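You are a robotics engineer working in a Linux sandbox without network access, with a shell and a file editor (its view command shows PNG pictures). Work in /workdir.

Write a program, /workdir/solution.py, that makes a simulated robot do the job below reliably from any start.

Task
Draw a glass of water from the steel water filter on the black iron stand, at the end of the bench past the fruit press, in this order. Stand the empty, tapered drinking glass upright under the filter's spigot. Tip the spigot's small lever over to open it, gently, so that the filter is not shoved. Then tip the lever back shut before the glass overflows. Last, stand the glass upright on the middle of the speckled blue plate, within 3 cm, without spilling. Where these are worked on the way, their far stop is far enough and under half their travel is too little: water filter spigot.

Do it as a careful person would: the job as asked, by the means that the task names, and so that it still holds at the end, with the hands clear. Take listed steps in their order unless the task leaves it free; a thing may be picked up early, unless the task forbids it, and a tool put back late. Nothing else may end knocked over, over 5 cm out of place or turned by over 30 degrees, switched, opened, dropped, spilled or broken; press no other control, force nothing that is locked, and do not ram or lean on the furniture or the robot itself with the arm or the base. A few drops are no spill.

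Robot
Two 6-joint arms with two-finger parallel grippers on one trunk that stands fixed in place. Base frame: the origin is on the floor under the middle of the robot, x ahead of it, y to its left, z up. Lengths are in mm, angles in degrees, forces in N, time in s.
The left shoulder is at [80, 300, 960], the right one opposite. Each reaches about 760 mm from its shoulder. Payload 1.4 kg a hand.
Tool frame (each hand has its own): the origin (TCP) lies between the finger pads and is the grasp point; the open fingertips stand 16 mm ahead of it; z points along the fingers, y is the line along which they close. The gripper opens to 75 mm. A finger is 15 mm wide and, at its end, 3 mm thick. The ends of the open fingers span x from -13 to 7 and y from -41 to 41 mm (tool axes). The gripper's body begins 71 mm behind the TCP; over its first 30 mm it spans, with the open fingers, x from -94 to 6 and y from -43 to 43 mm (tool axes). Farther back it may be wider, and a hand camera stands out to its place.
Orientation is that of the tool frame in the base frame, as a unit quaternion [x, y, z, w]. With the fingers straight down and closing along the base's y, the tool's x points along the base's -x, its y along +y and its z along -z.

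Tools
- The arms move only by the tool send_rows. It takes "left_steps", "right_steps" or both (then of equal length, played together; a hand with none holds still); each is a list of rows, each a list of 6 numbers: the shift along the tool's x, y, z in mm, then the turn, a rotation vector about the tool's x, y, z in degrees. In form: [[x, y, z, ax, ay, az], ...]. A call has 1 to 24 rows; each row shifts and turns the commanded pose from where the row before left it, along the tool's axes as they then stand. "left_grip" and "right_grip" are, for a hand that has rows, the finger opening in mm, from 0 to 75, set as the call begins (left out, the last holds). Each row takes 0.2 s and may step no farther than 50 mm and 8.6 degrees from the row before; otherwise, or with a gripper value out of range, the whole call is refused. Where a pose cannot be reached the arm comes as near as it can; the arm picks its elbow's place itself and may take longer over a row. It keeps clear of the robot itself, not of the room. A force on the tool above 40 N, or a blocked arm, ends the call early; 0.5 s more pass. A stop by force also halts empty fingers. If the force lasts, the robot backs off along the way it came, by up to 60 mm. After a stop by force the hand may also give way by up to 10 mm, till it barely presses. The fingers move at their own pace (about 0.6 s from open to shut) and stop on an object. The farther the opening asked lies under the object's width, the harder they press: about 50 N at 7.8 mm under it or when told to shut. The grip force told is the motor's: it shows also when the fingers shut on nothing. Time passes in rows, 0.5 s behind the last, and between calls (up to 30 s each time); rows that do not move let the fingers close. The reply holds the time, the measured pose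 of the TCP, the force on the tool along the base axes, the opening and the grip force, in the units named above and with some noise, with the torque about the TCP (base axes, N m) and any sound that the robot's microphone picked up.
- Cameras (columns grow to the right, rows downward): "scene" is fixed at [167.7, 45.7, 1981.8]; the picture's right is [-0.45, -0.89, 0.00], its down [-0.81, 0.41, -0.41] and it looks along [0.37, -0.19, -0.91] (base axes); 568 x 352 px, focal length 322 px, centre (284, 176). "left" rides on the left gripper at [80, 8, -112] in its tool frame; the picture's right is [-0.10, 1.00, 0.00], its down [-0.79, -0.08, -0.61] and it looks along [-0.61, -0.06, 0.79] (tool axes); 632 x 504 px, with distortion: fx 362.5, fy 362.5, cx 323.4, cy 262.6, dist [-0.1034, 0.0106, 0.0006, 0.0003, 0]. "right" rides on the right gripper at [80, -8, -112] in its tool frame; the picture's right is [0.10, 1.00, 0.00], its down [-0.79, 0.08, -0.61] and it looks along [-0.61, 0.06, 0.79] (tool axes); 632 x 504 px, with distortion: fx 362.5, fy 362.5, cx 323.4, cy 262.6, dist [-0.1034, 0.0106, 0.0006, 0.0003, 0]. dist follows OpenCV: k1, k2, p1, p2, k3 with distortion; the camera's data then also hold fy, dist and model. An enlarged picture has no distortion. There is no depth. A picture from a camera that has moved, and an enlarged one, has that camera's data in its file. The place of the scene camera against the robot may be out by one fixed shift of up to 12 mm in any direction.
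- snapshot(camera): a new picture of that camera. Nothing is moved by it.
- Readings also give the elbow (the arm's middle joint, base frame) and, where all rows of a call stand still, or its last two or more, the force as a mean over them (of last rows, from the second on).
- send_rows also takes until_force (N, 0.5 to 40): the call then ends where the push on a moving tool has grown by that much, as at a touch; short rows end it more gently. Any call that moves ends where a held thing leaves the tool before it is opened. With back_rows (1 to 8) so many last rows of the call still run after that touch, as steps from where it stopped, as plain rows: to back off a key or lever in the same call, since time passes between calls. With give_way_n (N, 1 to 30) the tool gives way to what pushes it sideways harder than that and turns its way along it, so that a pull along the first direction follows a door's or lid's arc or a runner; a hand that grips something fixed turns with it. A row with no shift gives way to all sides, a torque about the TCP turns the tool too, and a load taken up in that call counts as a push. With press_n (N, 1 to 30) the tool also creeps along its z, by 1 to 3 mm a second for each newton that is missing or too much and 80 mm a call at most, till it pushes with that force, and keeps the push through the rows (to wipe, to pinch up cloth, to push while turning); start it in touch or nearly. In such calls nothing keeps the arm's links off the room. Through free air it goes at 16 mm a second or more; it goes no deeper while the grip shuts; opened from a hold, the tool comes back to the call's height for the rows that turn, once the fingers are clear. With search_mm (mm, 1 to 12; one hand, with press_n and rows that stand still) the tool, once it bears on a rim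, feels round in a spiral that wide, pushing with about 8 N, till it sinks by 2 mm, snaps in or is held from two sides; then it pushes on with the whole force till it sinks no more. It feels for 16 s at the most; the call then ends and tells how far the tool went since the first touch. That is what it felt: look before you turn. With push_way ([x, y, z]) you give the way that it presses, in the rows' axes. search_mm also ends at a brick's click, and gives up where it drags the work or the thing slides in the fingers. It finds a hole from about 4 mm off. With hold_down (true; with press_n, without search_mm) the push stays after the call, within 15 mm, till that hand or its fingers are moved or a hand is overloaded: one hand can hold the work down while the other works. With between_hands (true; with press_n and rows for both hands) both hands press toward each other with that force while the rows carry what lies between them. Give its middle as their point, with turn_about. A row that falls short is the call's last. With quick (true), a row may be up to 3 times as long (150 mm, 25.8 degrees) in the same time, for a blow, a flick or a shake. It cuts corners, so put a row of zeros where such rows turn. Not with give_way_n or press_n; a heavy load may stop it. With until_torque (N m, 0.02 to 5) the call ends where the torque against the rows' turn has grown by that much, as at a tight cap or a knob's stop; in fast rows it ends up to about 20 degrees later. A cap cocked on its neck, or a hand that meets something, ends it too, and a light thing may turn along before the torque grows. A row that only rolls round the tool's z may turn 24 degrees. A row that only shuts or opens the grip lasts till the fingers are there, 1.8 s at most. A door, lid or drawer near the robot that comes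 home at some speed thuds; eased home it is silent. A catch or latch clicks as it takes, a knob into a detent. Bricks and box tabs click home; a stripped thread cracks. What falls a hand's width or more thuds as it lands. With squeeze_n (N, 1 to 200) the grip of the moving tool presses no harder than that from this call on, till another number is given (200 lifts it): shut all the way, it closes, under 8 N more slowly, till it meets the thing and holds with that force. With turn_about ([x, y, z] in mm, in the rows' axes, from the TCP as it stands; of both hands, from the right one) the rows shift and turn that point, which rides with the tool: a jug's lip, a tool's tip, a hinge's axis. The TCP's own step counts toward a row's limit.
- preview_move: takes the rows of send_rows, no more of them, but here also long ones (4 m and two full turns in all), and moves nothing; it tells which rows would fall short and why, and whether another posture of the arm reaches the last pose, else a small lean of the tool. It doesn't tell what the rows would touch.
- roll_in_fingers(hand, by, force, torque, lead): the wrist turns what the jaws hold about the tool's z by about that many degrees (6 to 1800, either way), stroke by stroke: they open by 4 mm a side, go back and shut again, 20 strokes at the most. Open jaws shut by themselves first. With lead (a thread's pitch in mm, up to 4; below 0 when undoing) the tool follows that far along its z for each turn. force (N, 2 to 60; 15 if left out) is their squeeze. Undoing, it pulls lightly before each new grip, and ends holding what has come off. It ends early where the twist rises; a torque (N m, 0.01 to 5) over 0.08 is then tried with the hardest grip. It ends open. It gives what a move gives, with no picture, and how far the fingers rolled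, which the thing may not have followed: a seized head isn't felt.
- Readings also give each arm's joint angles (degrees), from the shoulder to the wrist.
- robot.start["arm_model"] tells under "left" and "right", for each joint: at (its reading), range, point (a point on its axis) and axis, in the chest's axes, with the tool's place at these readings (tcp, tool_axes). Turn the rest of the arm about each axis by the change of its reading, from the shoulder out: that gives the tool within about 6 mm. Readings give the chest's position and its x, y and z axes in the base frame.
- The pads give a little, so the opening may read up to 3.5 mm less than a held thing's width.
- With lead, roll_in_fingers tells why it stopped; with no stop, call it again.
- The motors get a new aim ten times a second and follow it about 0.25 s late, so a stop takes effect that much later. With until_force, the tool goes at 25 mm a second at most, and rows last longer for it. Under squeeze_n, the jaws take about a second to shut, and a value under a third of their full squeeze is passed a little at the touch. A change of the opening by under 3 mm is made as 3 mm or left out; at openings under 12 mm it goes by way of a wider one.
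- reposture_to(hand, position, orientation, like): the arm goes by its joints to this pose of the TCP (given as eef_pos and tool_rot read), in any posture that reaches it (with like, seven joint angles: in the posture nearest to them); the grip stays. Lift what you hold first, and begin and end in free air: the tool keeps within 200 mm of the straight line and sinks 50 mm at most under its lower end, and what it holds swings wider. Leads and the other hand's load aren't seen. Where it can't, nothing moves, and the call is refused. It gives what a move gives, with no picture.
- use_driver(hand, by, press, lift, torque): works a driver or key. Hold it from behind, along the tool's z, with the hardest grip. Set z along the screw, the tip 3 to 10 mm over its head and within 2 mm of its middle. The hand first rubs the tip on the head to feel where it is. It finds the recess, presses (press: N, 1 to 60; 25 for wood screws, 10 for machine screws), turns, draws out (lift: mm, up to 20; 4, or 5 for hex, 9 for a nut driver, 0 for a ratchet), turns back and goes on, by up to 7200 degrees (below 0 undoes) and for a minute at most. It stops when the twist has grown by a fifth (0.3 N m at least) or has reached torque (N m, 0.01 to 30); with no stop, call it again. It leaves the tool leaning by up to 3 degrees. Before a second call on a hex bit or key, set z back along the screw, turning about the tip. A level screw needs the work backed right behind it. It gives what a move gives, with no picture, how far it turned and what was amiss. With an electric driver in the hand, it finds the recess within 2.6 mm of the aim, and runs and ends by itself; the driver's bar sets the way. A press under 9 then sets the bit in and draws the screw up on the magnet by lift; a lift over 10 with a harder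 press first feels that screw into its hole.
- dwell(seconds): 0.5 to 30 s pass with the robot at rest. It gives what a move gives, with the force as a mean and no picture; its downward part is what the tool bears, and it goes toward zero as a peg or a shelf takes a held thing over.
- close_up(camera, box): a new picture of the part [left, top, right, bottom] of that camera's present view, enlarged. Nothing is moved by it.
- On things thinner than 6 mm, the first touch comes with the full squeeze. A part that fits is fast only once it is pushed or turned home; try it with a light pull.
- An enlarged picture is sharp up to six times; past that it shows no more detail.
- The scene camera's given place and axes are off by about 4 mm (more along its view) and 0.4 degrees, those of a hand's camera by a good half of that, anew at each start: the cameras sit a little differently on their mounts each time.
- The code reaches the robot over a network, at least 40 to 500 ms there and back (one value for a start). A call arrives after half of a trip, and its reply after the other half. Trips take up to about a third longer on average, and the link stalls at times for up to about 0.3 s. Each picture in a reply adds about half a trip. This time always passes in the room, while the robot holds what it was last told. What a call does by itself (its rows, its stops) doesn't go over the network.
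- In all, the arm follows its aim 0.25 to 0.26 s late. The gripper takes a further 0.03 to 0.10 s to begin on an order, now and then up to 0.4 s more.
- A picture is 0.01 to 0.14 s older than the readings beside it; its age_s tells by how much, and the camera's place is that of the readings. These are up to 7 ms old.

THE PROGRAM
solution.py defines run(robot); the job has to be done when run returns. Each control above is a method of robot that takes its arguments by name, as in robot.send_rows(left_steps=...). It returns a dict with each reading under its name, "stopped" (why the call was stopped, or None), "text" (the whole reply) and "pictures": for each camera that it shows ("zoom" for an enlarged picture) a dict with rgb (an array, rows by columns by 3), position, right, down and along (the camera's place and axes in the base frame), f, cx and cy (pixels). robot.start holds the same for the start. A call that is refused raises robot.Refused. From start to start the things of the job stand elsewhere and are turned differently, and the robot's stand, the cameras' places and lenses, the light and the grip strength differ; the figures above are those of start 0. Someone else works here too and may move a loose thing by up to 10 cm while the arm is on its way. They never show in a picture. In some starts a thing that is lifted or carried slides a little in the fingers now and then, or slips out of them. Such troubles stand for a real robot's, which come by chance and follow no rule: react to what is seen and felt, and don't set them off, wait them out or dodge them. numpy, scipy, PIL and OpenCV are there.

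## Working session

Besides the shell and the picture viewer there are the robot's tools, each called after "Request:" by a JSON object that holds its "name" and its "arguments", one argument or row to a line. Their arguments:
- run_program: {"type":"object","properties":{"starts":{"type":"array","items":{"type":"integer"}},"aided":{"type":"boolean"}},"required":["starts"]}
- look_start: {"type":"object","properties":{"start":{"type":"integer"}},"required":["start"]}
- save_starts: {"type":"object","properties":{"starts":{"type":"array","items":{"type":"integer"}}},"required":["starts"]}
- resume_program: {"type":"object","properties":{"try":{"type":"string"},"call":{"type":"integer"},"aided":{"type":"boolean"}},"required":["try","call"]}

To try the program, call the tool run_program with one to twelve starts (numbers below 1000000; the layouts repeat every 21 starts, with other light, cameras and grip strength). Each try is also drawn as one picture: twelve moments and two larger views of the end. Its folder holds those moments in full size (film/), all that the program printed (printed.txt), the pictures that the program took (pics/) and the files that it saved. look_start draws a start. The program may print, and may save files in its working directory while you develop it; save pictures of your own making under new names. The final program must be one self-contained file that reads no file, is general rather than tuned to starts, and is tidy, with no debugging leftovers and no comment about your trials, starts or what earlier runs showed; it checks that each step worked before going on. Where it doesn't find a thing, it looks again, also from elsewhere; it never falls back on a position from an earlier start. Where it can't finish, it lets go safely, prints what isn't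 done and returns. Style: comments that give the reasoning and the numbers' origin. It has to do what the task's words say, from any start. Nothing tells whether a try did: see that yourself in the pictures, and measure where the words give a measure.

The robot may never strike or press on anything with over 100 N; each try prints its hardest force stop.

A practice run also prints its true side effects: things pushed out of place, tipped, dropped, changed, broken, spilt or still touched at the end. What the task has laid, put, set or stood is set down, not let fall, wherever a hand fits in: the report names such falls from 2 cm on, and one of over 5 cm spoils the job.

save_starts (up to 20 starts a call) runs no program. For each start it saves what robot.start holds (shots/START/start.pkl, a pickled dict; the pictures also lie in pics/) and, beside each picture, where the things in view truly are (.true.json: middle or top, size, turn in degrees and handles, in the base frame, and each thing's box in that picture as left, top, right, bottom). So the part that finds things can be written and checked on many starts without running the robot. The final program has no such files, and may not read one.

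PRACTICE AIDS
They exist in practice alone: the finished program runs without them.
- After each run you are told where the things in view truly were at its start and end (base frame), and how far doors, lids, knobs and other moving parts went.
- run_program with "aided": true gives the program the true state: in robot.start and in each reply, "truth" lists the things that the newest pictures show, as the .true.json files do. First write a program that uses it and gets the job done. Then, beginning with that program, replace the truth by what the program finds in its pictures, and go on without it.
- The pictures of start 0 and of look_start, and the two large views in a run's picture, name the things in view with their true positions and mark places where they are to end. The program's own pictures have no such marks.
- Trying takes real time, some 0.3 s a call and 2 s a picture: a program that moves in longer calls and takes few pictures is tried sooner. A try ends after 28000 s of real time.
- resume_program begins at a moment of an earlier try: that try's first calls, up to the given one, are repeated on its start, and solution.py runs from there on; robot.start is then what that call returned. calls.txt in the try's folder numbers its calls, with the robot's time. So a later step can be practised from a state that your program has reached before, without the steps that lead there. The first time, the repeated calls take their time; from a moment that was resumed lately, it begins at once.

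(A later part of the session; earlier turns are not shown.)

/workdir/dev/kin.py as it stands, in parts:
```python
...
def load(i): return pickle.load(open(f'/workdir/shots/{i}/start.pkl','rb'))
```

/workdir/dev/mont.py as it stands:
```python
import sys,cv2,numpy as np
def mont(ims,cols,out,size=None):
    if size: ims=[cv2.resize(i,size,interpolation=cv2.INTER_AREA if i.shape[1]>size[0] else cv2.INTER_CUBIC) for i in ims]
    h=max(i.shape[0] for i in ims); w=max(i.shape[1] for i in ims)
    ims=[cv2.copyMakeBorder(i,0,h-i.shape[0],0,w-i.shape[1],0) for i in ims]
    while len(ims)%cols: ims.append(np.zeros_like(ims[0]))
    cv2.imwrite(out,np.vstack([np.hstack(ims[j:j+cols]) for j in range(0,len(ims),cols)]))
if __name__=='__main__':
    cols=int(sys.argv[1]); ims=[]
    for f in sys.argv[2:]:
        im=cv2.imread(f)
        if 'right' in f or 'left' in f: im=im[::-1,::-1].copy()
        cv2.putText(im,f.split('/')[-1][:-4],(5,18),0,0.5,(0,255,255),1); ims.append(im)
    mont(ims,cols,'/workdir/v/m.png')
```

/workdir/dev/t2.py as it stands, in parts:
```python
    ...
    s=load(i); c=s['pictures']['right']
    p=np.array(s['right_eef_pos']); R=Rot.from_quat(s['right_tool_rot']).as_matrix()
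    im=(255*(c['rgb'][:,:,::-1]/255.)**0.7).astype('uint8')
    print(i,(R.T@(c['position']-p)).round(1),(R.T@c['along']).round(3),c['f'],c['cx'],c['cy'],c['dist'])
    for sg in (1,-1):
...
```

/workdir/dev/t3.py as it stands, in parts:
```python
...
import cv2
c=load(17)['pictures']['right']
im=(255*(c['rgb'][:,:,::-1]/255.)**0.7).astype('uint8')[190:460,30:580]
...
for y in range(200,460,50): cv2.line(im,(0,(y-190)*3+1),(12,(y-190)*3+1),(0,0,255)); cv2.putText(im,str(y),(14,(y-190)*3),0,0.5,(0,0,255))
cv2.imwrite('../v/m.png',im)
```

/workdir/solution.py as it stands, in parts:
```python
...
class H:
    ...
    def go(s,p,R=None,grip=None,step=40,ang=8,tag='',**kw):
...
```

View /workdir/v/m.png

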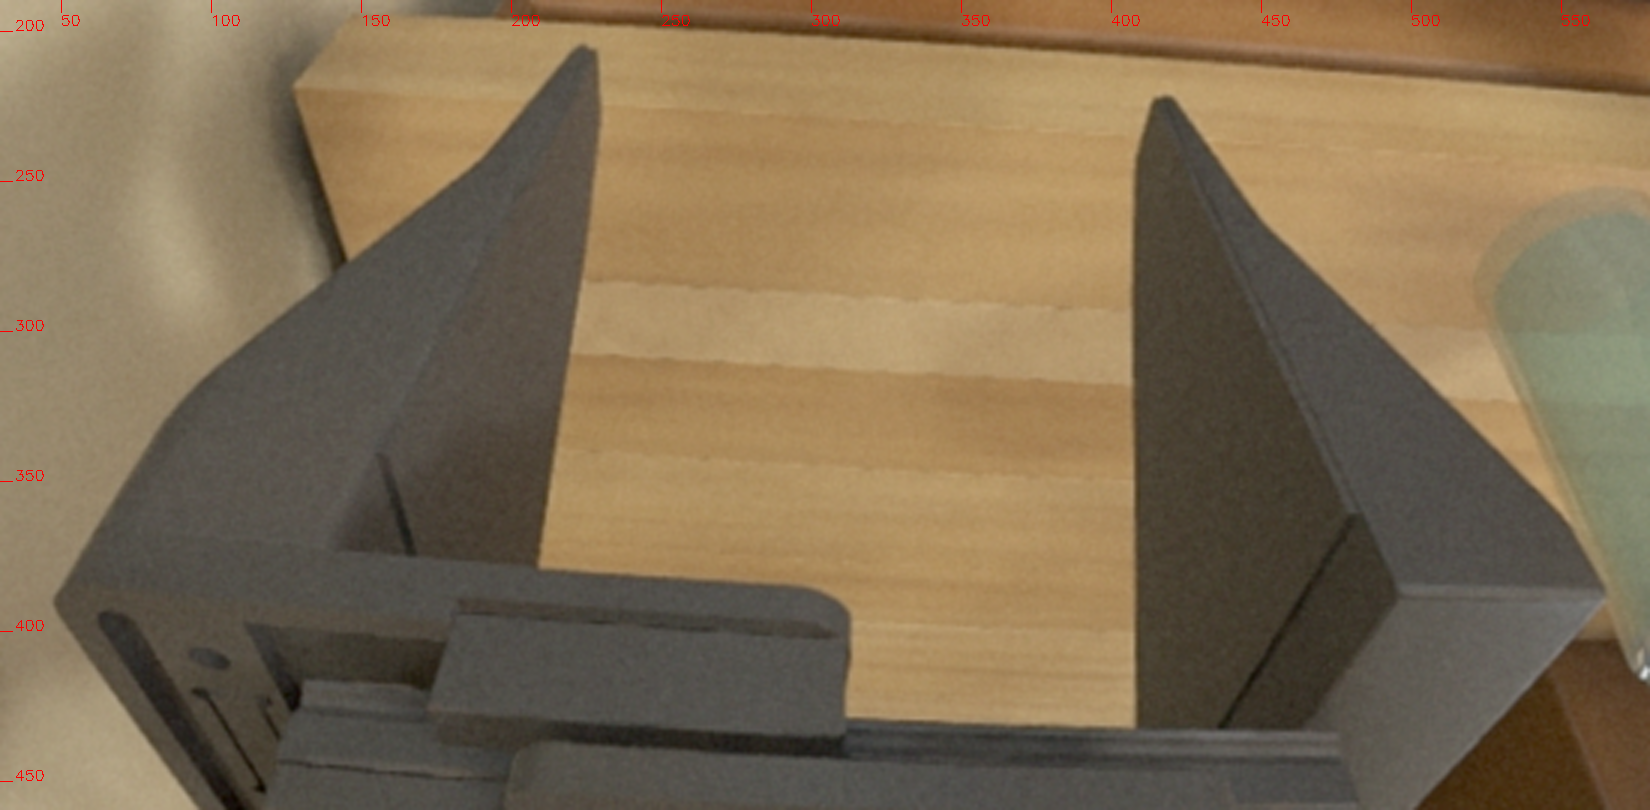

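```bash
mkdir -p /workdir/src; cd /workdir/src; cat > 10_geometry.py <<'EOF'
import cv2
import numpy as np
from scipy.ndimage import gaussian_filter1d
from scipy.spatial.transform import Rotation

UP = np.array([0.0, 0.0, 1.0])


class Trouble(Exception):
    """A step that cannot be finished; the text says what went wrong."""


# ---------------------------------------------------------------- geometry

def turn(vector):
    """The rotation matrix of a rotation vector in degrees."""
    return Rotation.from_rotvec(np.radians(vector)).as_matrix()


def turn_vector(matrix):
    """The rotation vector, in degrees, of a rotation matrix."""
    return np.degrees(Rotation.from_matrix(matrix).as_rotvec())


def level(yaw):
    """The level unit vector with this heading."""
    return np.array([np.cos(np.radians(yaw)), np.sin(np.radians(yaw)), 0.0])


def heading(vector):
    return np.degrees(np.arctan2(vector[1], vector[0]))


def attitude(yaw, pitch):
    """Tool axes for fingers that head along yaw, dip by pitch and close level.

    The camera then hangs below the hand: the wrist cannot roll it on top.
    """
    along = level(yaw) * np.cos(np.radians(pitch)) - UP * np.sin(np.radians(pitch))
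    across = level(yaw + 90)
    return np.column_stack([np.cross(across, along), across, along])


def grid(*axes):
    """All combinations of the given values, one to a row."""
    return np.stack(np.meshgrid(*axes, indexing="ij"), -1).reshape(-1, len(axes))


def span(half, step):
    """Values from about -half to half, with 0 among them."""
    count = int(round(half / step))
    return step * np.arange(-count, count + 1.0)


def ring(radius, height, count=48):
    angle = np.arange(count) * 2 * np.pi / count
    return np.column_stack([radius * np.cos(angle), radius * np.sin(angle), np.full(count, float(height))])


def rounded_box(low, high, radius):
    """Points whose convex hull is a box with rounded edges."""
    corners = grid(*zip(np.add(low, radius), np.subtract(high, radius)))
    outward = np.sign(corners - np.add(low, high) / 2)
    fan = grid((0, 1), (0, 1), (0, 1))[1:]
    fan = fan / np.linalg.norm(fan, axis=1, keepdims=True)
    return (corners[:, None] + radius * outward[:, None] * fan).reshape(-1, 3)


EOF
cat > 20_vision.py <<'EOF'
# ---------------------------------------------------------------- pictures

class View:
    """A picture, its camera, and the colour cues that set the things apart.

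    The cues are logarithms and only their steps across an outline count, so
    brightness and colour cast drop out.
    """

    def __init__(self, picture, shift=0.0):
        self.rgb = picture["rgb"].astype(np.float32)
        self.origin = np.array(picture["position"], float) + shift
        self.axes = np.array([picture[key] for key in ("right", "down", "along")], float)
        self.focal = np.array([picture["f"], picture.get("fy") or picture["f"]], float)
        self.centre = np.array([picture["cx"], picture["cy"]], float) - 0.5
        lens = picture.get("dist")
        self.lens = None if lens is None else np.array(lens, float)
        self.size = np.array(self.rgb.shape[1::-1])
        self.clear = np.ones(self.rgb.shape[:2], np.float32)
        self.cues = {}

    def project(self, points):
        local = (np.asarray(points, float) - self.origin) @ self.axes.T
        flat = np.clip(local[..., :2] / np.maximum(local[..., 2:], 1.0), -1.6, 1.6)
        if self.lens is not None:
            k1, k2, p1, p2, k3 = self.lens
            x, y = flat[..., 0], flat[..., 1]
            r2 = x * x + y * y
            gain = 1 + r2 * (k1 + r2 * (k2 + r2 * k3))
            flat = np.stack([x * gain + 2 * p1 * x * y + p2 * (r2 + 2 * x * x),
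                             y * gain + 2 * p2 * x * y + p1 * (r2 + 2 * y * y)], -1)
        return self.centre + self.focal * flat

    def scale(self, point):
        """Pixels to the millimetre at this point."""
        return self.focal[0] / max((point - self.origin) @ self.axes[2], 1.0)

    def hide(self, points):
        """Leave out the part of the picture that this convex body covers."""
        hull = cv2.convexHull(np.round(self.project(points)).astype(np.int32))
        cv2.fillConvexPoly(self.clear, hull, 0.0)

    def cue(self, name, blur):
        """The cue as a picture, blurred by so many pixels."""
        key = name, round(max(blur, 0.5), 1)
        if key not in self.cues:
            # The added grey levels keep the grain of dark pixels from swelling.
            red, green, blue = np.log(cv2.GaussianBlur(self.rgb, (0, 0), key[1]) + 12).transpose(2, 0, 1)
            self.cues[key] = {"teal": green - red, "blue": blue - red,
                              "dark": -np.log(np.exp(red) + np.exp(green))}[name]
        return self.cues[key]

    @staticmethod
    def read(image, pixels):
        """The image's values at these pixels, 0 outside it."""
        maps = pixels.reshape(-1, pixels.shape[-2], 2).astype(np.float32)
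        return cv2.remap(image, maps, None, cv2.INTER_LINEAR).reshape(pixels.shape[:-1])


class Shape:
    """A thing as convex parts, found in pictures by the outline that they make.

    A state is [x, y, z, turn about x, y, z (degrees)], then any joint angle.
    """

    cue = "dark"   # the cue, which is higher inside the outline than outside
    step = 0.3     # a step of the cue that counts in full
    solid = True   # whether the parts hide each other

    def parts(self, state):
        raise NotImplementedError

    def points(self, state):
        return np.vstack(self.parts(state)) @ turn(state[3:6]).T + state[:3]

    def loops(self, state, pixels):
        """The vertex numbers along each outline, with the inside to the right."""
        first = 0
        for part in self.parts(state):
            hull = cv2.convexHull(pixels[first:first + len(part)].astype(np.float32), returnPoints=False)
            yield first + np.append(hull, hull[0])
            first += len(part)

    def outline(self, view, state, count):
        """About `count` even samples of the outline.

        Gives each one's weights over the vertices, and its outward normal in the picture.
        """
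        pixels = view.project(self.points(state))
        loops = list(self.loops(state, pixels))
        sides = [np.diff(pixels[loop], axis=0) for loop in loops]
        lengths = [np.linalg.norm(side, axis=1) + 1e-9 for side in sides]
        spacing = sum(length.sum() for length in lengths) / count
        weights, normals = [], []
        for loop, side, length in zip(loops, sides, lengths):
            ends = np.cumsum(length)
            for at in np.arange(spacing / 2, ends[-1], spacing):
                k = np.searchsorted(ends, at)
                weight = np.zeros(len(pixels))
                weight[loop[k]] = (ends[k] - at) / length[k]
                weight[loop[k + 1]] += 1 - weight[loop[k]]
                normal = np.array([side[k, 1], -side[k, 0]]) / length[k]
                beside = tuple(weight @ pixels + normal * 1.5 * view.scale(state[:3]))
                if not (self.solid and any(cv2.pointPolygonTest(pixels[other].astype(np.float32), beside, False) > 0
                                           for other in loops if other is not loop)):
                    weights.append(weight)
                    normals.append(normal)
        return np.array(weights).reshape(-1, len(pixels)), np.array(normals).reshape(-1, 2)

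    def sweep(self, view, state, shifts, width):
        """Score the outline (-1 to 1) at each shift of the state, comparing `width` mm to both sides of it."""
        weights, normals = self.outline(view, state, 60)
        points = weights @ self.points(state)
        reach = max(width * view.scale(state[:3]), 1.2)
        image = view.cue(self.cue, reach / 2.5)
        scores = []
        for some in np.array_split(shifts, len(shifts) // 4000 + 1):
            pixels = view.project(points + some[:, None])
            inner, outer = pixels - reach * normals, pixels + reach * normals
            seen = np.minimum(view.read(view.clear, inner), view.read(view.clear, outer)) > 0.99
            rise = np.tanh((view.read(image, inner) - view.read(image, outer)) / self.step)
            # A partly hidden outline is judged by what shows, as long as most of it does.
            scores.append((rise * seen).sum(1) / np.maximum(seen.sum(1), 0.7 * max(len(points), 1)))
        return np.concatenate(scores)

    def edges(self, view, state, reach):
        """The best edge within `reach` mm of each outline sample.

        Gives the samples' weights and normals, the edges' pixels and their strengths.
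        """
        weights, normals = self.outline(view, state, 160)
        pixels = view.project(weights @ self.points(state))
        scale = view.scale(state[:3])
        reach = max(reach * scale, 1.5)
        soft = max(reach / 4, 0.8)
        offsets = span(reach + 3 * soft, 0.5)
        lines = pixels[:, None] + offsets[:, None] * normals[:, None]
        image = view.cue(self.cue, 0.7)
        # Averaging a little way along the edge tames the grain.
        profile = np.mean([view.read(image, lines + k * scale * normals[:, None, ::-1] * [1, -1])
                           for k in (-1, -0.5, 0, 0.5, 1)], axis=0)
        drop = -gaussian_filter1d(profile, 2 * soft, axis=1, order=1) * 2 * np.hypot(soft, 1) * 2.5 / self.step
        peaks = (drop >= np.roll(drop, 1, 1)) & (drop > np.roll(drop, -1, 1)) & (np.abs(offsets) <= reach)
        best = np.argmax(peaks * np.tanh(drop) * np.exp(-0.5 * (offsets / reach) ** 2), axis=1)
        best, rows = np.clip(best, 1, len(offsets) - 2), np.arange(len(best))
        before, peak, after = (drop[rows, best + k] for k in (-1, 0, 1))
        between = np.clip(0.5 * (after - before) / np.maximum(2 * peak - before - after, 1e-6), -1, 1)
        seen = view.read(view.clear, lines).min(1) > 0.99
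        strength = np.clip(peak, 0, 1) * peaks[rows, best]
        found = pixels + (offsets[best] + 0.5 * between)[:, None] * normals
        return weights[seen], normals[seen], found[seen], strength[seen]

    def fit(self, view, state, prior, spread, reaches):
        """Pull the outline onto the picture's edges, looking less far each round.

        `spread` tells how far each number may stray from `prior`; 0 holds it.
        Gives the state and the share of the outline that has an edge on it.
        """
        state, spread = np.array(state, float), np.array(spread, float)
        free = np.flatnonzero(spread)
        for reach in reaches:
            weights, normals, found, strength = self.edges(view, state, reach)
            if len(found) < 30:
                return state, 0.0
            scale = view.scale(state[:3])
            tolerance = max(reach / 3 * scale, 0.7)

            def misses(trial):
                return ((view.project(weights @ self.points(trial)) - found) * normals).sum(1) / tolerance

            slopes = np.column_stack([(misses(state + 0.05 * np.eye(len(state))[k]) - misses(state)) / 0.05
                                      for k in free])
            for _ in range(4):
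                miss = misses(state)
                trust = strength / (1 + miss ** 2) ** 2
                state[free] -= np.linalg.solve(
                    slopes.T @ (trust[:, None] * slopes) + np.diag(spread[free] ** -2),
                    slopes.T @ (trust * miss) + (state - prior)[free] / spread[free] ** 2)
        on_edge = (np.abs(misses(state)) < 2) & (strength > 0.25)
        return state, on_edge.sum() / max(len(found), 80)


EOF
cd ../dev; cat > t4.py <<'EOF'
from kin import *
import cv2
exec(open('../src/10_geometry.py').read()+open('../src/20_vision.py').read())
np.set_printoptions(precision=1,suppress=True,linewidth=150)
def toolview(s,side='right'):
    c=dict(s['pictures'][side]); p=np.array(s[side+'_eef_pos']); R=Rot.from_quat(s[side+'_tool_rot']).as_matrix()
    c['position']=np.array([80,-8 if side=='right' else 8,-112.])
    for k in ('right','down','along'): c[k]=R.T@c[k]
    return View(c)
v=toolview(load(17))
px=lambda X,Y:np.array([X/3+30-1/3,Y/3+190-1/3])
pairs=[((538,565),(1137,600)),((601,115),(1137,160)),((596,52),(1152,100)),((582,45),(1170,96)),((487,155),(1260,220)),((200,385),(1545,497))]
V=[]
for a,b in pairs:
    r=least_squares(lambda P:np.r_[v.project(P*[1,-1,1])-px(*a),v.project(P)-px(*b)],[0,40,0.]); V.append(r.x); print(r.x,r.fun)
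V=np.array(V)
class F(Shape):
    solid=False; step=0.3
    def parts(s,state): return [V,V*[1,-1,1]]
    def loops(s,state,pixels): return [np.arange(6),np.arange(11,5,-1)]
f=F(); views=[toolview(load(i)) for i in range(40)]
for it in range(4):
    S=[];E=[]
    for v in views:
        st=np.zeros(6); sh=grid(span(6,1.5),span(6,1.5),span(6,1.5)); sc=f.sweep(v,st,sh,1.5); st[:3]=sh[sc.argmax()]
        st,q=f.fit(v,st,np.zeros(6),[3,3,3,.25,.25,.25],(2,1,.6)); S.append(np.r_[st,q*100]); E.append(f.edges(v,st,1.0))
    S=np.array(S); print(S.mean(0),S.std(0),S[:,6].min())
    V0=V.copy()
    def res(x):
        global V
        V=x[:18].reshape(6,3); T=x[18:].reshape(-1,3); o=[(V-V0).ravel()*0.3,(T/2.).ravel(),(V[1:3,1]-37.5)*20]
        for v,st,e,t in zip(views,S,E,T):
            w,n,fo,g=e; o.append(((v.project(w@f.points(np.r_[t,st[3:6]]))-fo)*n).sum(1)*g)
        return np.concatenate(o)
    r=least_squares(res,np.r_[V.ravel(),S[:,:3].ravel()],loss='soft_l1',f_scale=.5,max_nfev=8); res(r.x); print(V)
print(S)
EOF
time python3 t4.py
```

```text
[-54.3  42.9 -23.8] [ 0.  -0.1 -0.   0.1]
[-10.9  41.   25.2] [-0.   0.1  0.  -0.1]
[-2.7 42.2 29.8] [-0.  0.  0. -0.]
[ 1. 43. 25.] [-0.  0.  0. -0.]
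[ 2.2 47.9 -5.3] [-0.   0.5  0.  -0.5]
[ 15.3  54.2 -57.4] [-0.4  3.8  0.2 -4.2]
[-1.   0.5  3.  -0.5  0.1 -0.2 80.1] [2.2 1.5 2.3 0.2 0.2 0.1 7.1] 68.125
[[-41.1  39.7 -22.5]
 [-10.5  39.3  20.6]
 [  0.9  40.1  23.2]
 [  1.5  42.8  24. ]
 [  7.3  44.6 -13. ]
 [ 13.   56.  -55.8]]
[ 0.   0.2  0.5 -0.6  0.2 -0.1 89.9] [2.2 1.4 2.2 0.2 0.2 0.1 4.6] 83.125
[[-24.8  36.7 -16.1]
 [ -7.6  37.7  15.6]
 [  4.3  37.9  17.2]
 [  6.4  39.9  15.6]
 [ 10.9  42.1 -17.8]
 [ 16.1  54.3 -61.1]]
[ 0.6 -0.2 -0.5 -0.5  0.2  0.  87.6] [2.1 1.4 2.1 0.2 0.2 0.1 5. ] 80.0
[[-12.9  37.    2.8]
 [ -6.1  37.5  14.4]
 [  5.3  37.6  15.9]
 [  7.7  39.5  13.6]
 [ 11.6  42.  -18.7]
 [ 18.1  56.7 -71.3]]
[ 0.3 -0.3 -0.4 -0.5  0.2  0.1 75.9] [2.  1.3 1.9 0.2 0.2 0.1 5.5] 63.125
[[-10.8  36.5   2.1]
 [ -4.8  37.5  14.7]
 [  5.7  37.5  15.4]
 [  8.1  39.3  12.8]
 [ 12.   41.8 -19.3]
 [ 19.7  60.4 -84.2]]
[[ 6.3 -1.7 -6.3 -0.3  0.6  0.  81.9]
 [-1.6 -1.6 -0.7 -0.4  0.1  0.1 67.5]
 [ 0.8  2.5 -0.3 -0.5  0.2 -0.  83.8]
 [ 0.4 -2.5 -0.8 -0.3  0.1 -0.  80.6]
 [ 2.7 -1.5 -1.8 -0.1  0.2 -0.  75. ]
 [-3.4 -1.1  1.7 -0.3 -0.1 -0.  73.8]
 [ 6.  -0.3 -7.1 -0.2  0.2  0.  63.1]
 [ 1.3 -0.9 -0.8 -0.4  0.4  0.1 70.6]
 [ 1.5  0.  -1.1 -0.4  0.3  0.1 81.2]
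 [-1.2 -0.1 -0.4 -0.5 -0.1  0.1 71.2]
 [ 0.9  0.3  2.6 -0.5  0.2  0.2 70.6]
 [ 1.3  0.1  0.3 -0.3  0.3  0.  81.9]
 [-0.6 -0.6 -2.  -0.5  0.2  0.  73.1]
 [-0.2 -1.1  0.2 -0.4  0.2  0.1 71.2]
 [-1.8  0.2  0.4 -0.7  0.   0.1 75. ]
 [ 2.3 -0.9 -1.2 -0.4  0.6  0.  80. ]
 [ 0.7 -2.7  0.4 -0.   0.4  0.  71.9]
 [ 0.7 -1.  -1.3 -0.4  0.1  0.1 85. ]
 [-1.2 -1.1 -2.1 -0.4 -0.1 -0.  70.6]
 [ 0.2  1.6 -0.1 -0.7  0.1  0.2 72.5]
 [-1.  -0.6 -0.3 -0.6  0.1 -0.  80. ]
 [ 1.4  2.   0.4 -0.5  0.4 -0.  83.1]
 [ 1.4  0.1 -0.6 -0.4  0.4  0.  74.4]
 [-3.9 -1.2  2.1 -0.3 -0.2 -0.1 85. ]
 [-1.4 -1.1 -0.8 -0.4 -0.   0.  80.6]
 [-1.3  1.4  4.1 -0.7  0.3  0.1 76.2]
 [-1.8  0.2 -0.4 -0.5  0.1  0.1 79.4]
 [-0.5  0.8  0.3 -0.5  0.2  0.1 72.5]
 [-0.2  0.2  1.1 -0.6  0.3  0.1 72.5]
 [ 0.5  2.9 -0.7 -0.7  0.2  0.  81.2]
 [ 0.3 -0.3  0.4 -0.5  0.1  0.1 72.5]
 [ 2.1 -0.6 -0.1 -0.4  0.2  0.1 70.6]
 [ 1.4  1.2 -1.8 -0.8  0.2  0.1 82.5]
 [ 0.4 -2.4 -1.6 -0.4  0.3  0.1 73.1]
 [-0.2 -0.8  1.8 -0.7  0.2  0.1 70. ]
 [ 0.3  1.4 -1.6 -0.7  0.2  0.1 74.4]
 [ 0.5  1.6  1.4 -0.8  0.4  0.2 80. ]
 [-2.2  0.8  1.  -0.6 -0.   0.  71.2]
 [-1.5 -2.3  0.1 -0.2  0.2 -0.1 85. ]
 [ 2.3 -0.8 -0.  -0.4  0.5  0.1 71.2]]
real	0m13.757s
user	0m17.510s
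sys	0m0.542s
```

```bash
cd /workdir/dev; cat > t4.py <<'EOF'
from kin import *
import cv2
from mont import mont
exec(open('../src/10_geometry.py').read()+open('../src/20_vision.py').read())
np.set_printoptions(precision=2,suppress=True,linewidth=150)
def toolview(s,side='right'):
    c=dict(s['pictures'][side]); p=np.array(s[side+'_eef_pos']); R=Rot.from_quat(s[side+'_tool_rot']).as_matrix()
    c['position']=np.array([80,-8 if side=='right' else 8,-112.])
    for k in ('right','down','along'): c[k]=R.T@c[k]
    return View(c)
V=np.array([[-24.8,37.5,-10],[-6.5,37.5,15.5],[5,37.6,16],[7,39.7,15],[10,41.5,-10.]])
class F(Shape):
    solid=False; step=0.3
    def parts(s,state): return [V,V*[1,-1,1]]
    def loops(s,state,pixels): return [np.arange(5),np.arange(9,4,-1)]
f=F(); views=[toolview(load(i)) for i in range(40)]
for it in range(4):
    S=[];E=[]
    for v in views:
        st=np.zeros(6); sh=grid(span(7.5,1.5),span(6,1.5),span(7.5,1.5)); sc=f.sweep(v,st,sh,1.0); st[:3]=sh[sc.argmax()]
        st,q=f.fit(v,st,np.zeros(6),[3,3,3,0,0,.2],(2,1,.6)); S.append(np.r_[st,q*100]); E.append(f.edges(v,st,1.0))
    S=np.array(S); print(S.mean(0),S.std(0),S[:,6].min())
    if it==3: break
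    V0=V.copy()
    def res(x):
        global V
        V=x[:15].reshape(5,3); T=x[15:].reshape(-1,3); o=[(V-V0).ravel()*3,(T/2.).ravel(),(V[1:3,1]-37.5)*20]
        for v,st,e,t in zip(views,S,E,T):
            w,n,fo,g=e; o.append(((v.project(w@f.points(np.r_[t,st[3:6]]))-fo)*n).sum(1)*g)
        return np.concatenate(o)
    r=least_squares(res,np.r_[V.ravel(),S[:,:3].ravel()],loss='soft_l1',f_scale=.5,max_nfev=12); res(r.x); print(V)
ims=[]
for i in (0,1,6,17):
    v=views[i]; im=cv2.resize(v.rgb[180:340,150:490,::-1].astype('uint8'),None,fx=2.8,fy=2.8,interpolation=cv2.INTER_CUBIC)
    w,n=f.outline(v,S[i,:6],120)
    for u in v.project(w@f.points(S[i,:6])): cv2.circle(im,tuple(int(round(a)) for a in (u-[150,180]+.5)*2.8-.5),1,(0,255,0),-1)
    ims.append(im); print(S[i])
mont(ims,2,'../v/m.png')
EOF
time python3 t4.py
```

```text
[ 0.59 -0.07 -0.71  0.    0.    0.07 87.2 ] [2.09 1.38 2.08 0.   0.   0.11 6.28] 78.125
[[-24.77  37.55  -9.84]
 [ -5.86  37.47  14.63]
 [  5.14  37.69  16.03]
 [  7.    39.76  14.96]
 [  7.69  43.61 -10.02]]
[ 0.37 -0.05 -0.29  0.    0.    0.03 87.2 ] [2.1  1.39 2.08 0.   0.   0.12 6.29] 78.75
[[-24.75  37.6   -9.68]
 [ -5.69  37.45  14.53]
 [  5.28  37.69  15.98]
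 [  7.02  39.8   14.93]
 [  7.08  44.18 -10.01]]
[ 0.29 -0.05 -0.23  0.    0.    0.01 87.23] [2.11 1.39 2.07 0.   0.   0.12 6.11] 80.625
[[-24.75  37.63  -9.5 ]
 [ -5.56  37.44  14.49]
 [  5.39  37.69  15.9 ]
 [  7.    39.84  14.9 ]
 [  6.94  44.32  -9.99]]
[ 0.26 -0.04 -0.18  0.    0.    0.   87.16] [2.11 1.39 2.07 0.   0.   0.12 6.2 ] 80.625
[ 6.38 -1.58 -5.98  0.    0.   -0.04 91.88]
[-1.65 -1.44 -0.49  0.    0.    0.05 81.25]
[ 6.76  0.12 -8.25  0.    0.   -0.09 83.12]
[  0.68  -0.81  -1.31   0.     0.     0.05 100.  ]
real	0m13.485s
user	0m17.650s
sys	0m0.434s
```

View /workdir/v/m.png

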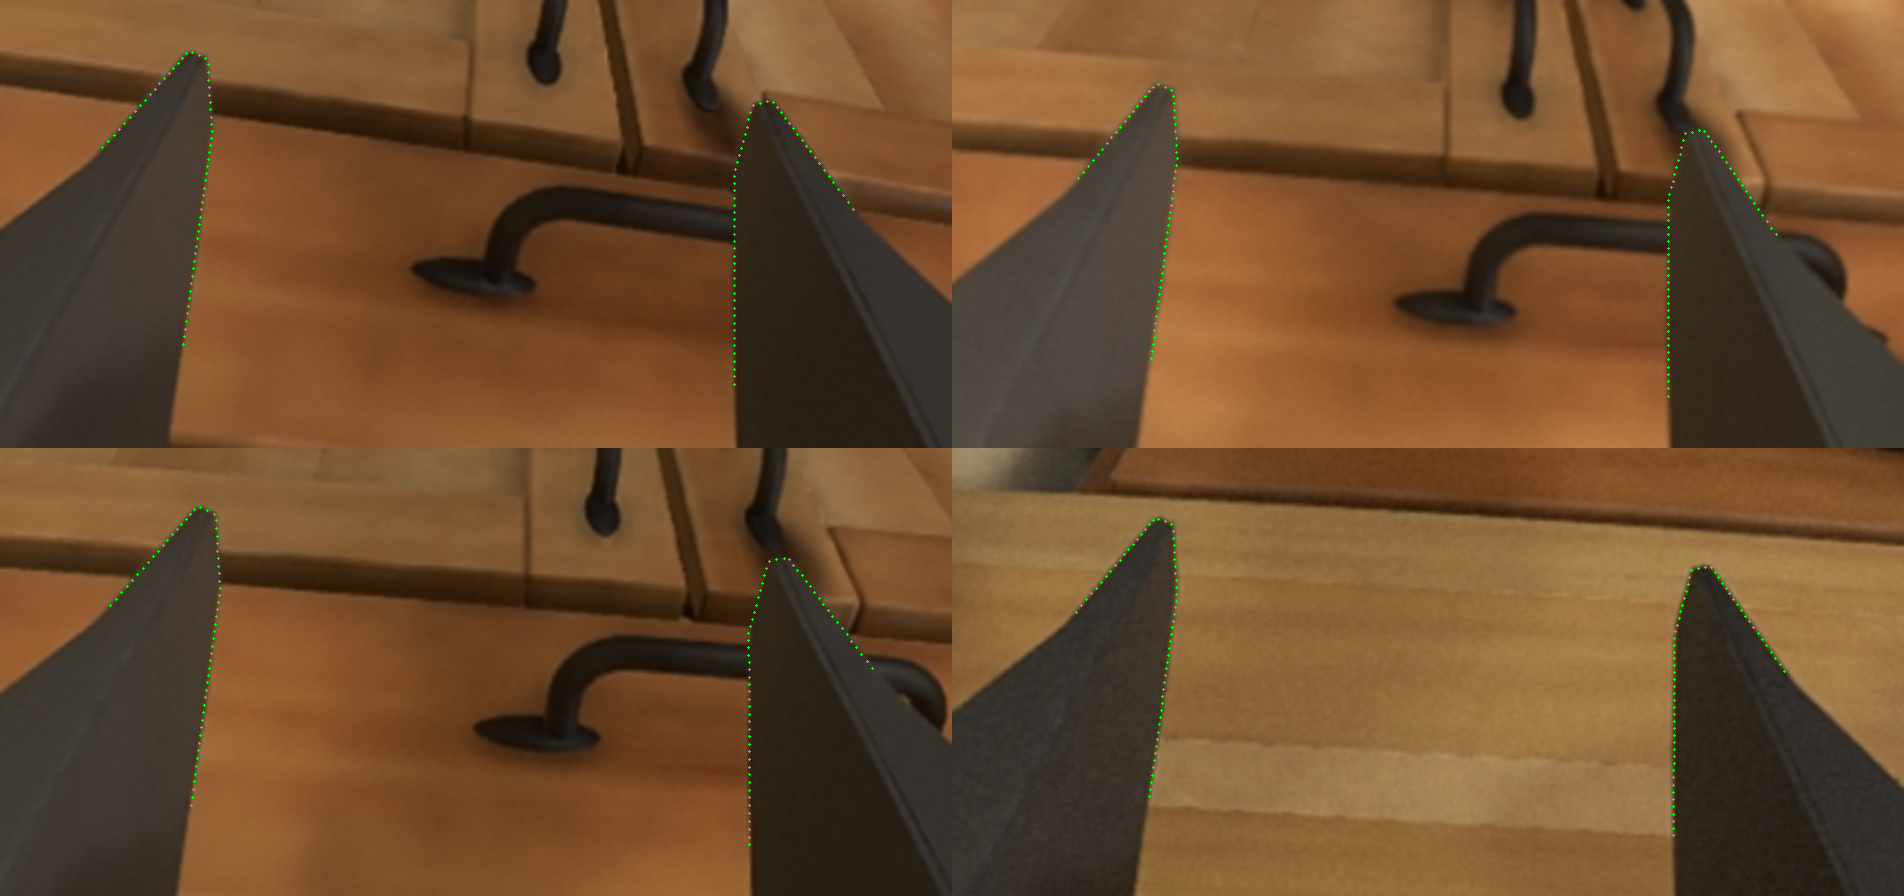

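```bash
cd /workdir/src; cat > 30_shapes.py <<'EOF'
class Fingertips(Shape):
    """The ends of the open fingers, in tool axes, as the right hand's camera sees them."""

    solid = False
    EDGE = np.array([[-24.8, 37.6, -9.5], [-5.6, 37.5, 14.5], [5.4, 37.7, 15.9], [7.0, 39.8, 14.9], [7.0, 44.3, -10.0]])

    def parts(self, state):
        return [self.EDGE, self.EDGE * [1, -1, 1]]

    def loops(self, state, pixels):
        return [np.arange(5), np.arange(9, 4, -1)]


class Glass(Shape):
    """The glass, with its origin in the middle of its foot.

    Its outer and its inner wall each add a step of teal to what lies behind.
    """

    cue, step, solid = "teal", 0.08, False
    HEIGHT, RIM, FOOT, WALL, FLOOR = 115.0, 35.0, 28.5, 3.0, 10.0

    def __init__(self, inner):
        self.inner = inner

    def radius(self, height):
        return self.FOOT + (self.RIM - self.FOOT) * height / self.HEIGHT

    def parts(self, state):
        outside = np.vstack([ring(self.FOOT, 0), ring(self.RIM, self.HEIGHT)])
        inside = np.vstack([ring(self.radius(self.FLOOR) - self.WALL, self.FLOOR),
                            ring(self.RIM - self.WALL, self.HEIGHT)])
        return [outside, inside] if self.inner else [outside]


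class Plate(Shape):
    """The plate's rim, with the origin on the bench under its middle."""

    cue, step = "blue", 0.4
    RADIUS, HEIGHT, WELL = 112.0, 22.0, 8.0

    def parts(self, state):
        return [ring(self.RADIUS, self.HEIGHT, 96)]


class Spigot(Shape):
    """The spigot: block, nozzle and lever. The origin is the lever's pivot on top of the block.

    Its x runs toward the tank. The state's last number is the lever's lean toward the tank.
    """

    SHUT, OPEN = -25.0, 25.0
    BLOCK = rounded_box((-15, -11, -22), (35, 11, 0), 1.5)
    NOZZLE = np.vstack([ring(6, -22, 20), ring(6, -35, 20), ring(5, -36, 20)]) - [5, 0, 0]
    LEVER = rounded_box((-3.5, -6, 0), (3.5, 6, 22), 1.5)

    def parts(self, state):
        return [self.BLOCK, self.NOZZLE, self.LEVER @ turn([0, state[6], 0]).T]


EOF
cat > 40_arm.py <<'EOF'
# ---------------------------------------------------------------- the arms

class Arm:
    """One arm: its readings, the pose it was last sent to, and its camera."""

    JOINTS = [0, 1, 3, 4, 5, 6]  # the third reading belongs to no joint
    # How far (degrees) friction holds each joint behind its command.
    FRICTION = np.array([0.15, 0.55, 0.55, 0.55, 0.3, 0.25])

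    def __init__(self, robot, side):
        self.robot, self.side = robot, side
        start = robot.start
        model, chest = start["arm_model"][side], np.array(start["chest position"])
        self.zero = np.array(model["at"])[self.JOINTS]
        self.limits = np.array(model["range"])[self.JOINTS]
        self.pivots = np.array(model["point"])[self.JOINTS] + chest
        self.axles = np.array(model["axis"])[self.JOINTS]
        self.home = np.array(model["tcp"]) + chest, Rotation.from_matrix(np.array(model["tool_axes"]).T).as_matrix()
        self.note(start)
        self.aim = self.place, self.axes
        # The camera on its mount, in tool axes; calibrate() finds the mount's error.
        picture = start["pictures"][side]
        self.camera = dict(picture, position=self.axes.T @ (picture["position"] - self.place),
                           **{key: self.axes.T @ picture[key] for key in ("right", "down", "along")})
        self.mount = np.zeros(3)

    def note(self, reply):
        self.reply = reply
        self.place = np.array(reply[self.side + "_eef_pos"], float)
        self.axes = Rotation.from_quat(reply[self.side + "_tool_rot"]).as_matrix()
        self.angles = np.array(reply[self.side + "_joint angles"], float)[self.JOINTS]
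        self.opening = reply[self.side + "_grip_width"]
        self.force = np.array(reply[self.side + "_force"], float)
        self.time = reply["time"]

    def forward(self, angles):
        """The tool's place and axes at these joint angles, and their slopes per degree."""
        rotation, offset, pivots, axles = np.eye(3), np.zeros(3), [], []
        for pivot, axle, joint in zip(self.pivots, self.axles, turn(self.axles * (angles - self.zero)[:, None])):
            pivots.append(rotation @ pivot + offset)
            axles.append(rotation @ axle)
            offset = offset + rotation @ (pivot - joint @ pivot)
            rotation = rotation @ joint
        place = rotation @ self.home[0] + offset
        slopes = np.vstack([np.radians(np.cross(axles, place - np.array(pivots))).T, np.array(axles).T])
        return place, rotation @ self.home[1], slopes

    def solve(self, place, axes, margin=0.0):
        """Joint angles that reach this pose `margin` degrees inside their limits, or None."""
        angles = self.angles
        for _ in range(40):
            now, now_axes, slopes = self.forward(angles)
            error = np.r_[place - now, turn_vector(axes @ now_axes.T)]
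            if np.abs(error).max() < 0.02:
                return angles
            change = np.linalg.solve(slopes.T @ slopes + 1e-3 * np.eye(6), slopes.T @ error)
            angles = np.clip(angles + change * min(1, 20 / np.abs(change).max()),
                             self.limits[:, 0] + margin, self.limits[:, 1] - margin)
        return None

    def send(self, poses, grip=None, **options):
        """Send the tool through these poses, one row each. Tells why it stopped early, if it did."""
        rows, (place, axes) = [], self.aim
        for next_place, next_axes in poses:
            rows.append(np.r_[axes.T @ (next_place - place), turn_vector(axes.T @ next_axes)].tolist())
            place, axes = next_place, next_axes
        if grip is not None:
            options[self.side + "_grip"] = float(grip)
        self.note(self.robot.send_rows(**{self.side + "_steps": rows}, **options))
        stopped = self.reply["stopped"]
        if stopped:
            # The command is then left on the path, as far along as the tool got.
            path = [self.aim] + list(poses)
            fine = [(a[0] + (b[0] - a[0]) * t, b[1]) for a, b in zip(path, path[1:]) for t in np.linspace(0, 1, 21)]
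            place, axes = min(fine, key=lambda pose: np.linalg.norm(pose[0] - self.place))
        self.aim = place, axes
        return stopped

    def move(self, place, axes=None, stride=40.0, **options):
        """Go straight to a pose, easing in and out, at most `stride` mm a row."""
        start, start_axes = self.aim
        swing = np.zeros(3) if axes is None else turn_vector(axes @ start_axes.T)
        # A half cosine peaks at 1.57 times its mean pace; a row may turn by 8.6 degrees.
        count = int(np.ceil(1.6 * max(np.linalg.norm(place - start) / stride, np.linalg.norm(swing) / 8, 0.1)))
        legs = int(np.ceil(count / 24))
        ease = (1 - np.cos(np.linspace(0, np.pi, int(np.ceil(count / legs)) + 1)[1:])) / 2
        for leg in range(legs):
            poses = [(start + (place - start) * t, turn(swing * t) @ start_axes) for t in (leg + ease) / legs]
            stopped = self.send(poses, **options)
            if stopped:
                return stopped
        return None

    def settle(self, place, axes, tolerance=1.5, rounds=6):
        """Bring the reading to within `tolerance` mm of a pose that the tool is already near.

        Each joint sticks until its command leads it by its friction, so that
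        lead is added joint by joint, in the direction it has to go.
        """
        for _ in range(rounds):
            if np.linalg.norm(place - self.place) < tolerance:
                break
            now, goal, aim = (self.solve(*pose) for pose in ((self.place, self.axes), (place, axes), self.aim))
            if now is None or goal is None or aim is None:
                break
            wanted, lead = goal - now, aim - now
            way = np.sign(wanted)
            lead = way * np.clip(way * lead, self.FRICTION, 2.5 * self.FRICTION)
            # A joint that is off by less than half a millimetre's worth is left alone.
            matters = np.abs(wanted) * np.linalg.norm(self.forward(now)[2][:3], axis=0) > 0.5
            pose = self.forward(np.where(matters, goal + lead, aim))[:2]
            stopped = self.send([pose, pose])
            if stopped:
                return stopped
        return None

    def grip(self, opening, rows=3, **options):
        return self.send([self.aim] * rows, grip=opening, **options)

    def calibrate(self, picture):
        """Find the camera's mount error from where a picture shows the open fingertips."""
        view, tips = View(dict(self.camera, rgb=picture["rgb"])), Fingertips()
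        shifts = grid(span(6, 1.2), span(6, 1.2), span(15, 2.5)) @ view.axes
        state = np.r_[shifts[np.argmax(tips.sweep(view, np.zeros(6), shifts, 1.0))], 0, 0, 0]
        state, share = tips.fit(view, state, np.zeros(6), [4, 4, 4, 0, 0, 0.2], (2, 1, 0.6))
        if share > 0.65:
            self.mount = -state[:3]
        return share > 0.65

    def view(self, picture=None):
        """A picture of this hand's camera as a View, with the hand itself left out."""
        if picture is None:
            picture = dict(self.camera, position=self.place + self.axes @ self.camera["position"],
                           **{key: self.axes @ self.camera[key] for key in ("right", "down", "along")})
        view = View(picture, self.axes @ self.mount)
        inner = self.opening / 2 - 1.5
        finger = np.array([[9, inner, 18], [-8, inner, 17], [-94, inner, -71], [8, inner, -71],
                           [9, inner + 7, 18], [10, inner + 26, -40], [10, inner + 30, -71]])
        body = grid((-94, 10), (-60, 60), (-58, -85))
        for part in (finger, finger * [1, -1, 1], body):
            view.hide(self.place + part @ self.axes.T)
        return view

    def look(self, point=None, size=None):
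        """A new View: the whole picture, or enlarged so that `size` mm around `point` fill its height."""
        if point is None:
            reply = self.robot.snapshot(camera=self.side)
        else:
            reply = self.robot.close_up(camera=self.side, box=frame(self.view(), point, size))
        self.note(reply)
        return self.view(reply["pictures"][self.side if point is None else "zoom"])


def frame(view, point, size):
    """The box, inside the picture, that shows `size` mm around a point; enlarging past six times adds nothing."""
    half = view.size * np.clip(size * view.scale(point) / view.size[1], 1 / 6, 0.98) / 2
    middle = np.clip(view.project(point), half, view.size - half)
    return [int(v) for v in np.r_[middle - half, middle + half]]


EOF
cd ../dev; cat > logger.py <<'EOF'

import pickle, traceback, time as _time
np.set_printoptions(precision=1,suppress=True,linewidth=200)
class Logged:
    def __init__(s,r): s._r=r; s.start=r.start; s.Refused=r.Refused; s.log=[('start',r.start)]; s.tag=''
    def __getattr__(s,n):
        f=getattr(s._r,n)
        def g(**k):
            o=f(**k); s.log.append((s.tag or n,dict(o,call=n,args=k))); return o
        return g
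def true(l,name):
    return [t for t in l.get('truth',[]) if t['name']==name][0]
_run=run
def run(robot):
    r=Logged(robot)
    try: _run(r)
    finally: pickle.dump(r.log,open('log.pkl','wb'))
EOF
cat > e4.py <<'EOF'
def run(robot):
    R=Arm(robot,'right'); L=Arm(robot,'left')
    print(R.calibrate(robot.start['pictures']['right']),R.mount)
    G=np.array(true(robot.start,'drinking glass')['centre']); G[2]=910
    P=np.array(true(robot.start,'dinner plate')['centre']); P[2]=910
    S=np.array(true(robot.start,'spot under the filter spigot')['top'])+[10,0,196]
    def st(p,a,tag):
        s=R.move(p,a); e0=R.place-p; t=R.time; R.settle(p,a); print(tag,s,'before',e0,'after',R.place-p,'t',round(R.time-t,1),R.angles)
    R.move(np.r_[R.place[:2]-[10,0],1090],attitude(0,70))
    L.move(np.r_[L.place[:2]-[10,0],1100],attitude(0,70))
    L.move(np.array([400,0,1130.]),attitude(-58,35))
    yaw=heading(G-[60,-300,0]); a=attitude(yaw,27)
    if G[0]<400: yaw=-30; a=attitude(yaw,27)
    R.move(G-level(yaw)*110+UP*190,a)
    st(G-level(yaw)*120+UP*90,a,'far')
    robot.tag='gfar'; R.look(); robot.tag='gfarz'; R.look(G+UP*57,190); robot.tag=''
    st(G-level(yaw)*55+UP*62,a,'near')
    robot.tag='gnearz'; R.look(G+UP*57,160); robot.tag=''
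    R.move(G-level(yaw)*110+UP*190,a)
    a=attitude(-10,15)
    st(S-level(-10)*130+UP*30,a,'sfar')
    robot.tag='sfar'; R.look(); robot.tag='sfarz'; R.look(S-UP*7,110); robot.tag=''
    a=attitude(0,15)
    st(S-level(0)*50+UP*20,a,'snear')
    robot.tag='snearz'; R.look(S-UP*7,90); robot.tag='lz'; L.note(R.reply); L.look(S-UP*7,100); robot.tag='l'; L.look(); robot.tag=''
    R.move(S-level(-10)*160+UP*30,a)
    sc=View(robot.start['pictures']['scene'])
    robot.tag='scz'; robot.close_up(camera='scene',box=frame(sc,S,200))
EOF
cat ../src/[1-4]*.py e4.py logger.py > ../solution.py
```

```text
(no output)
```

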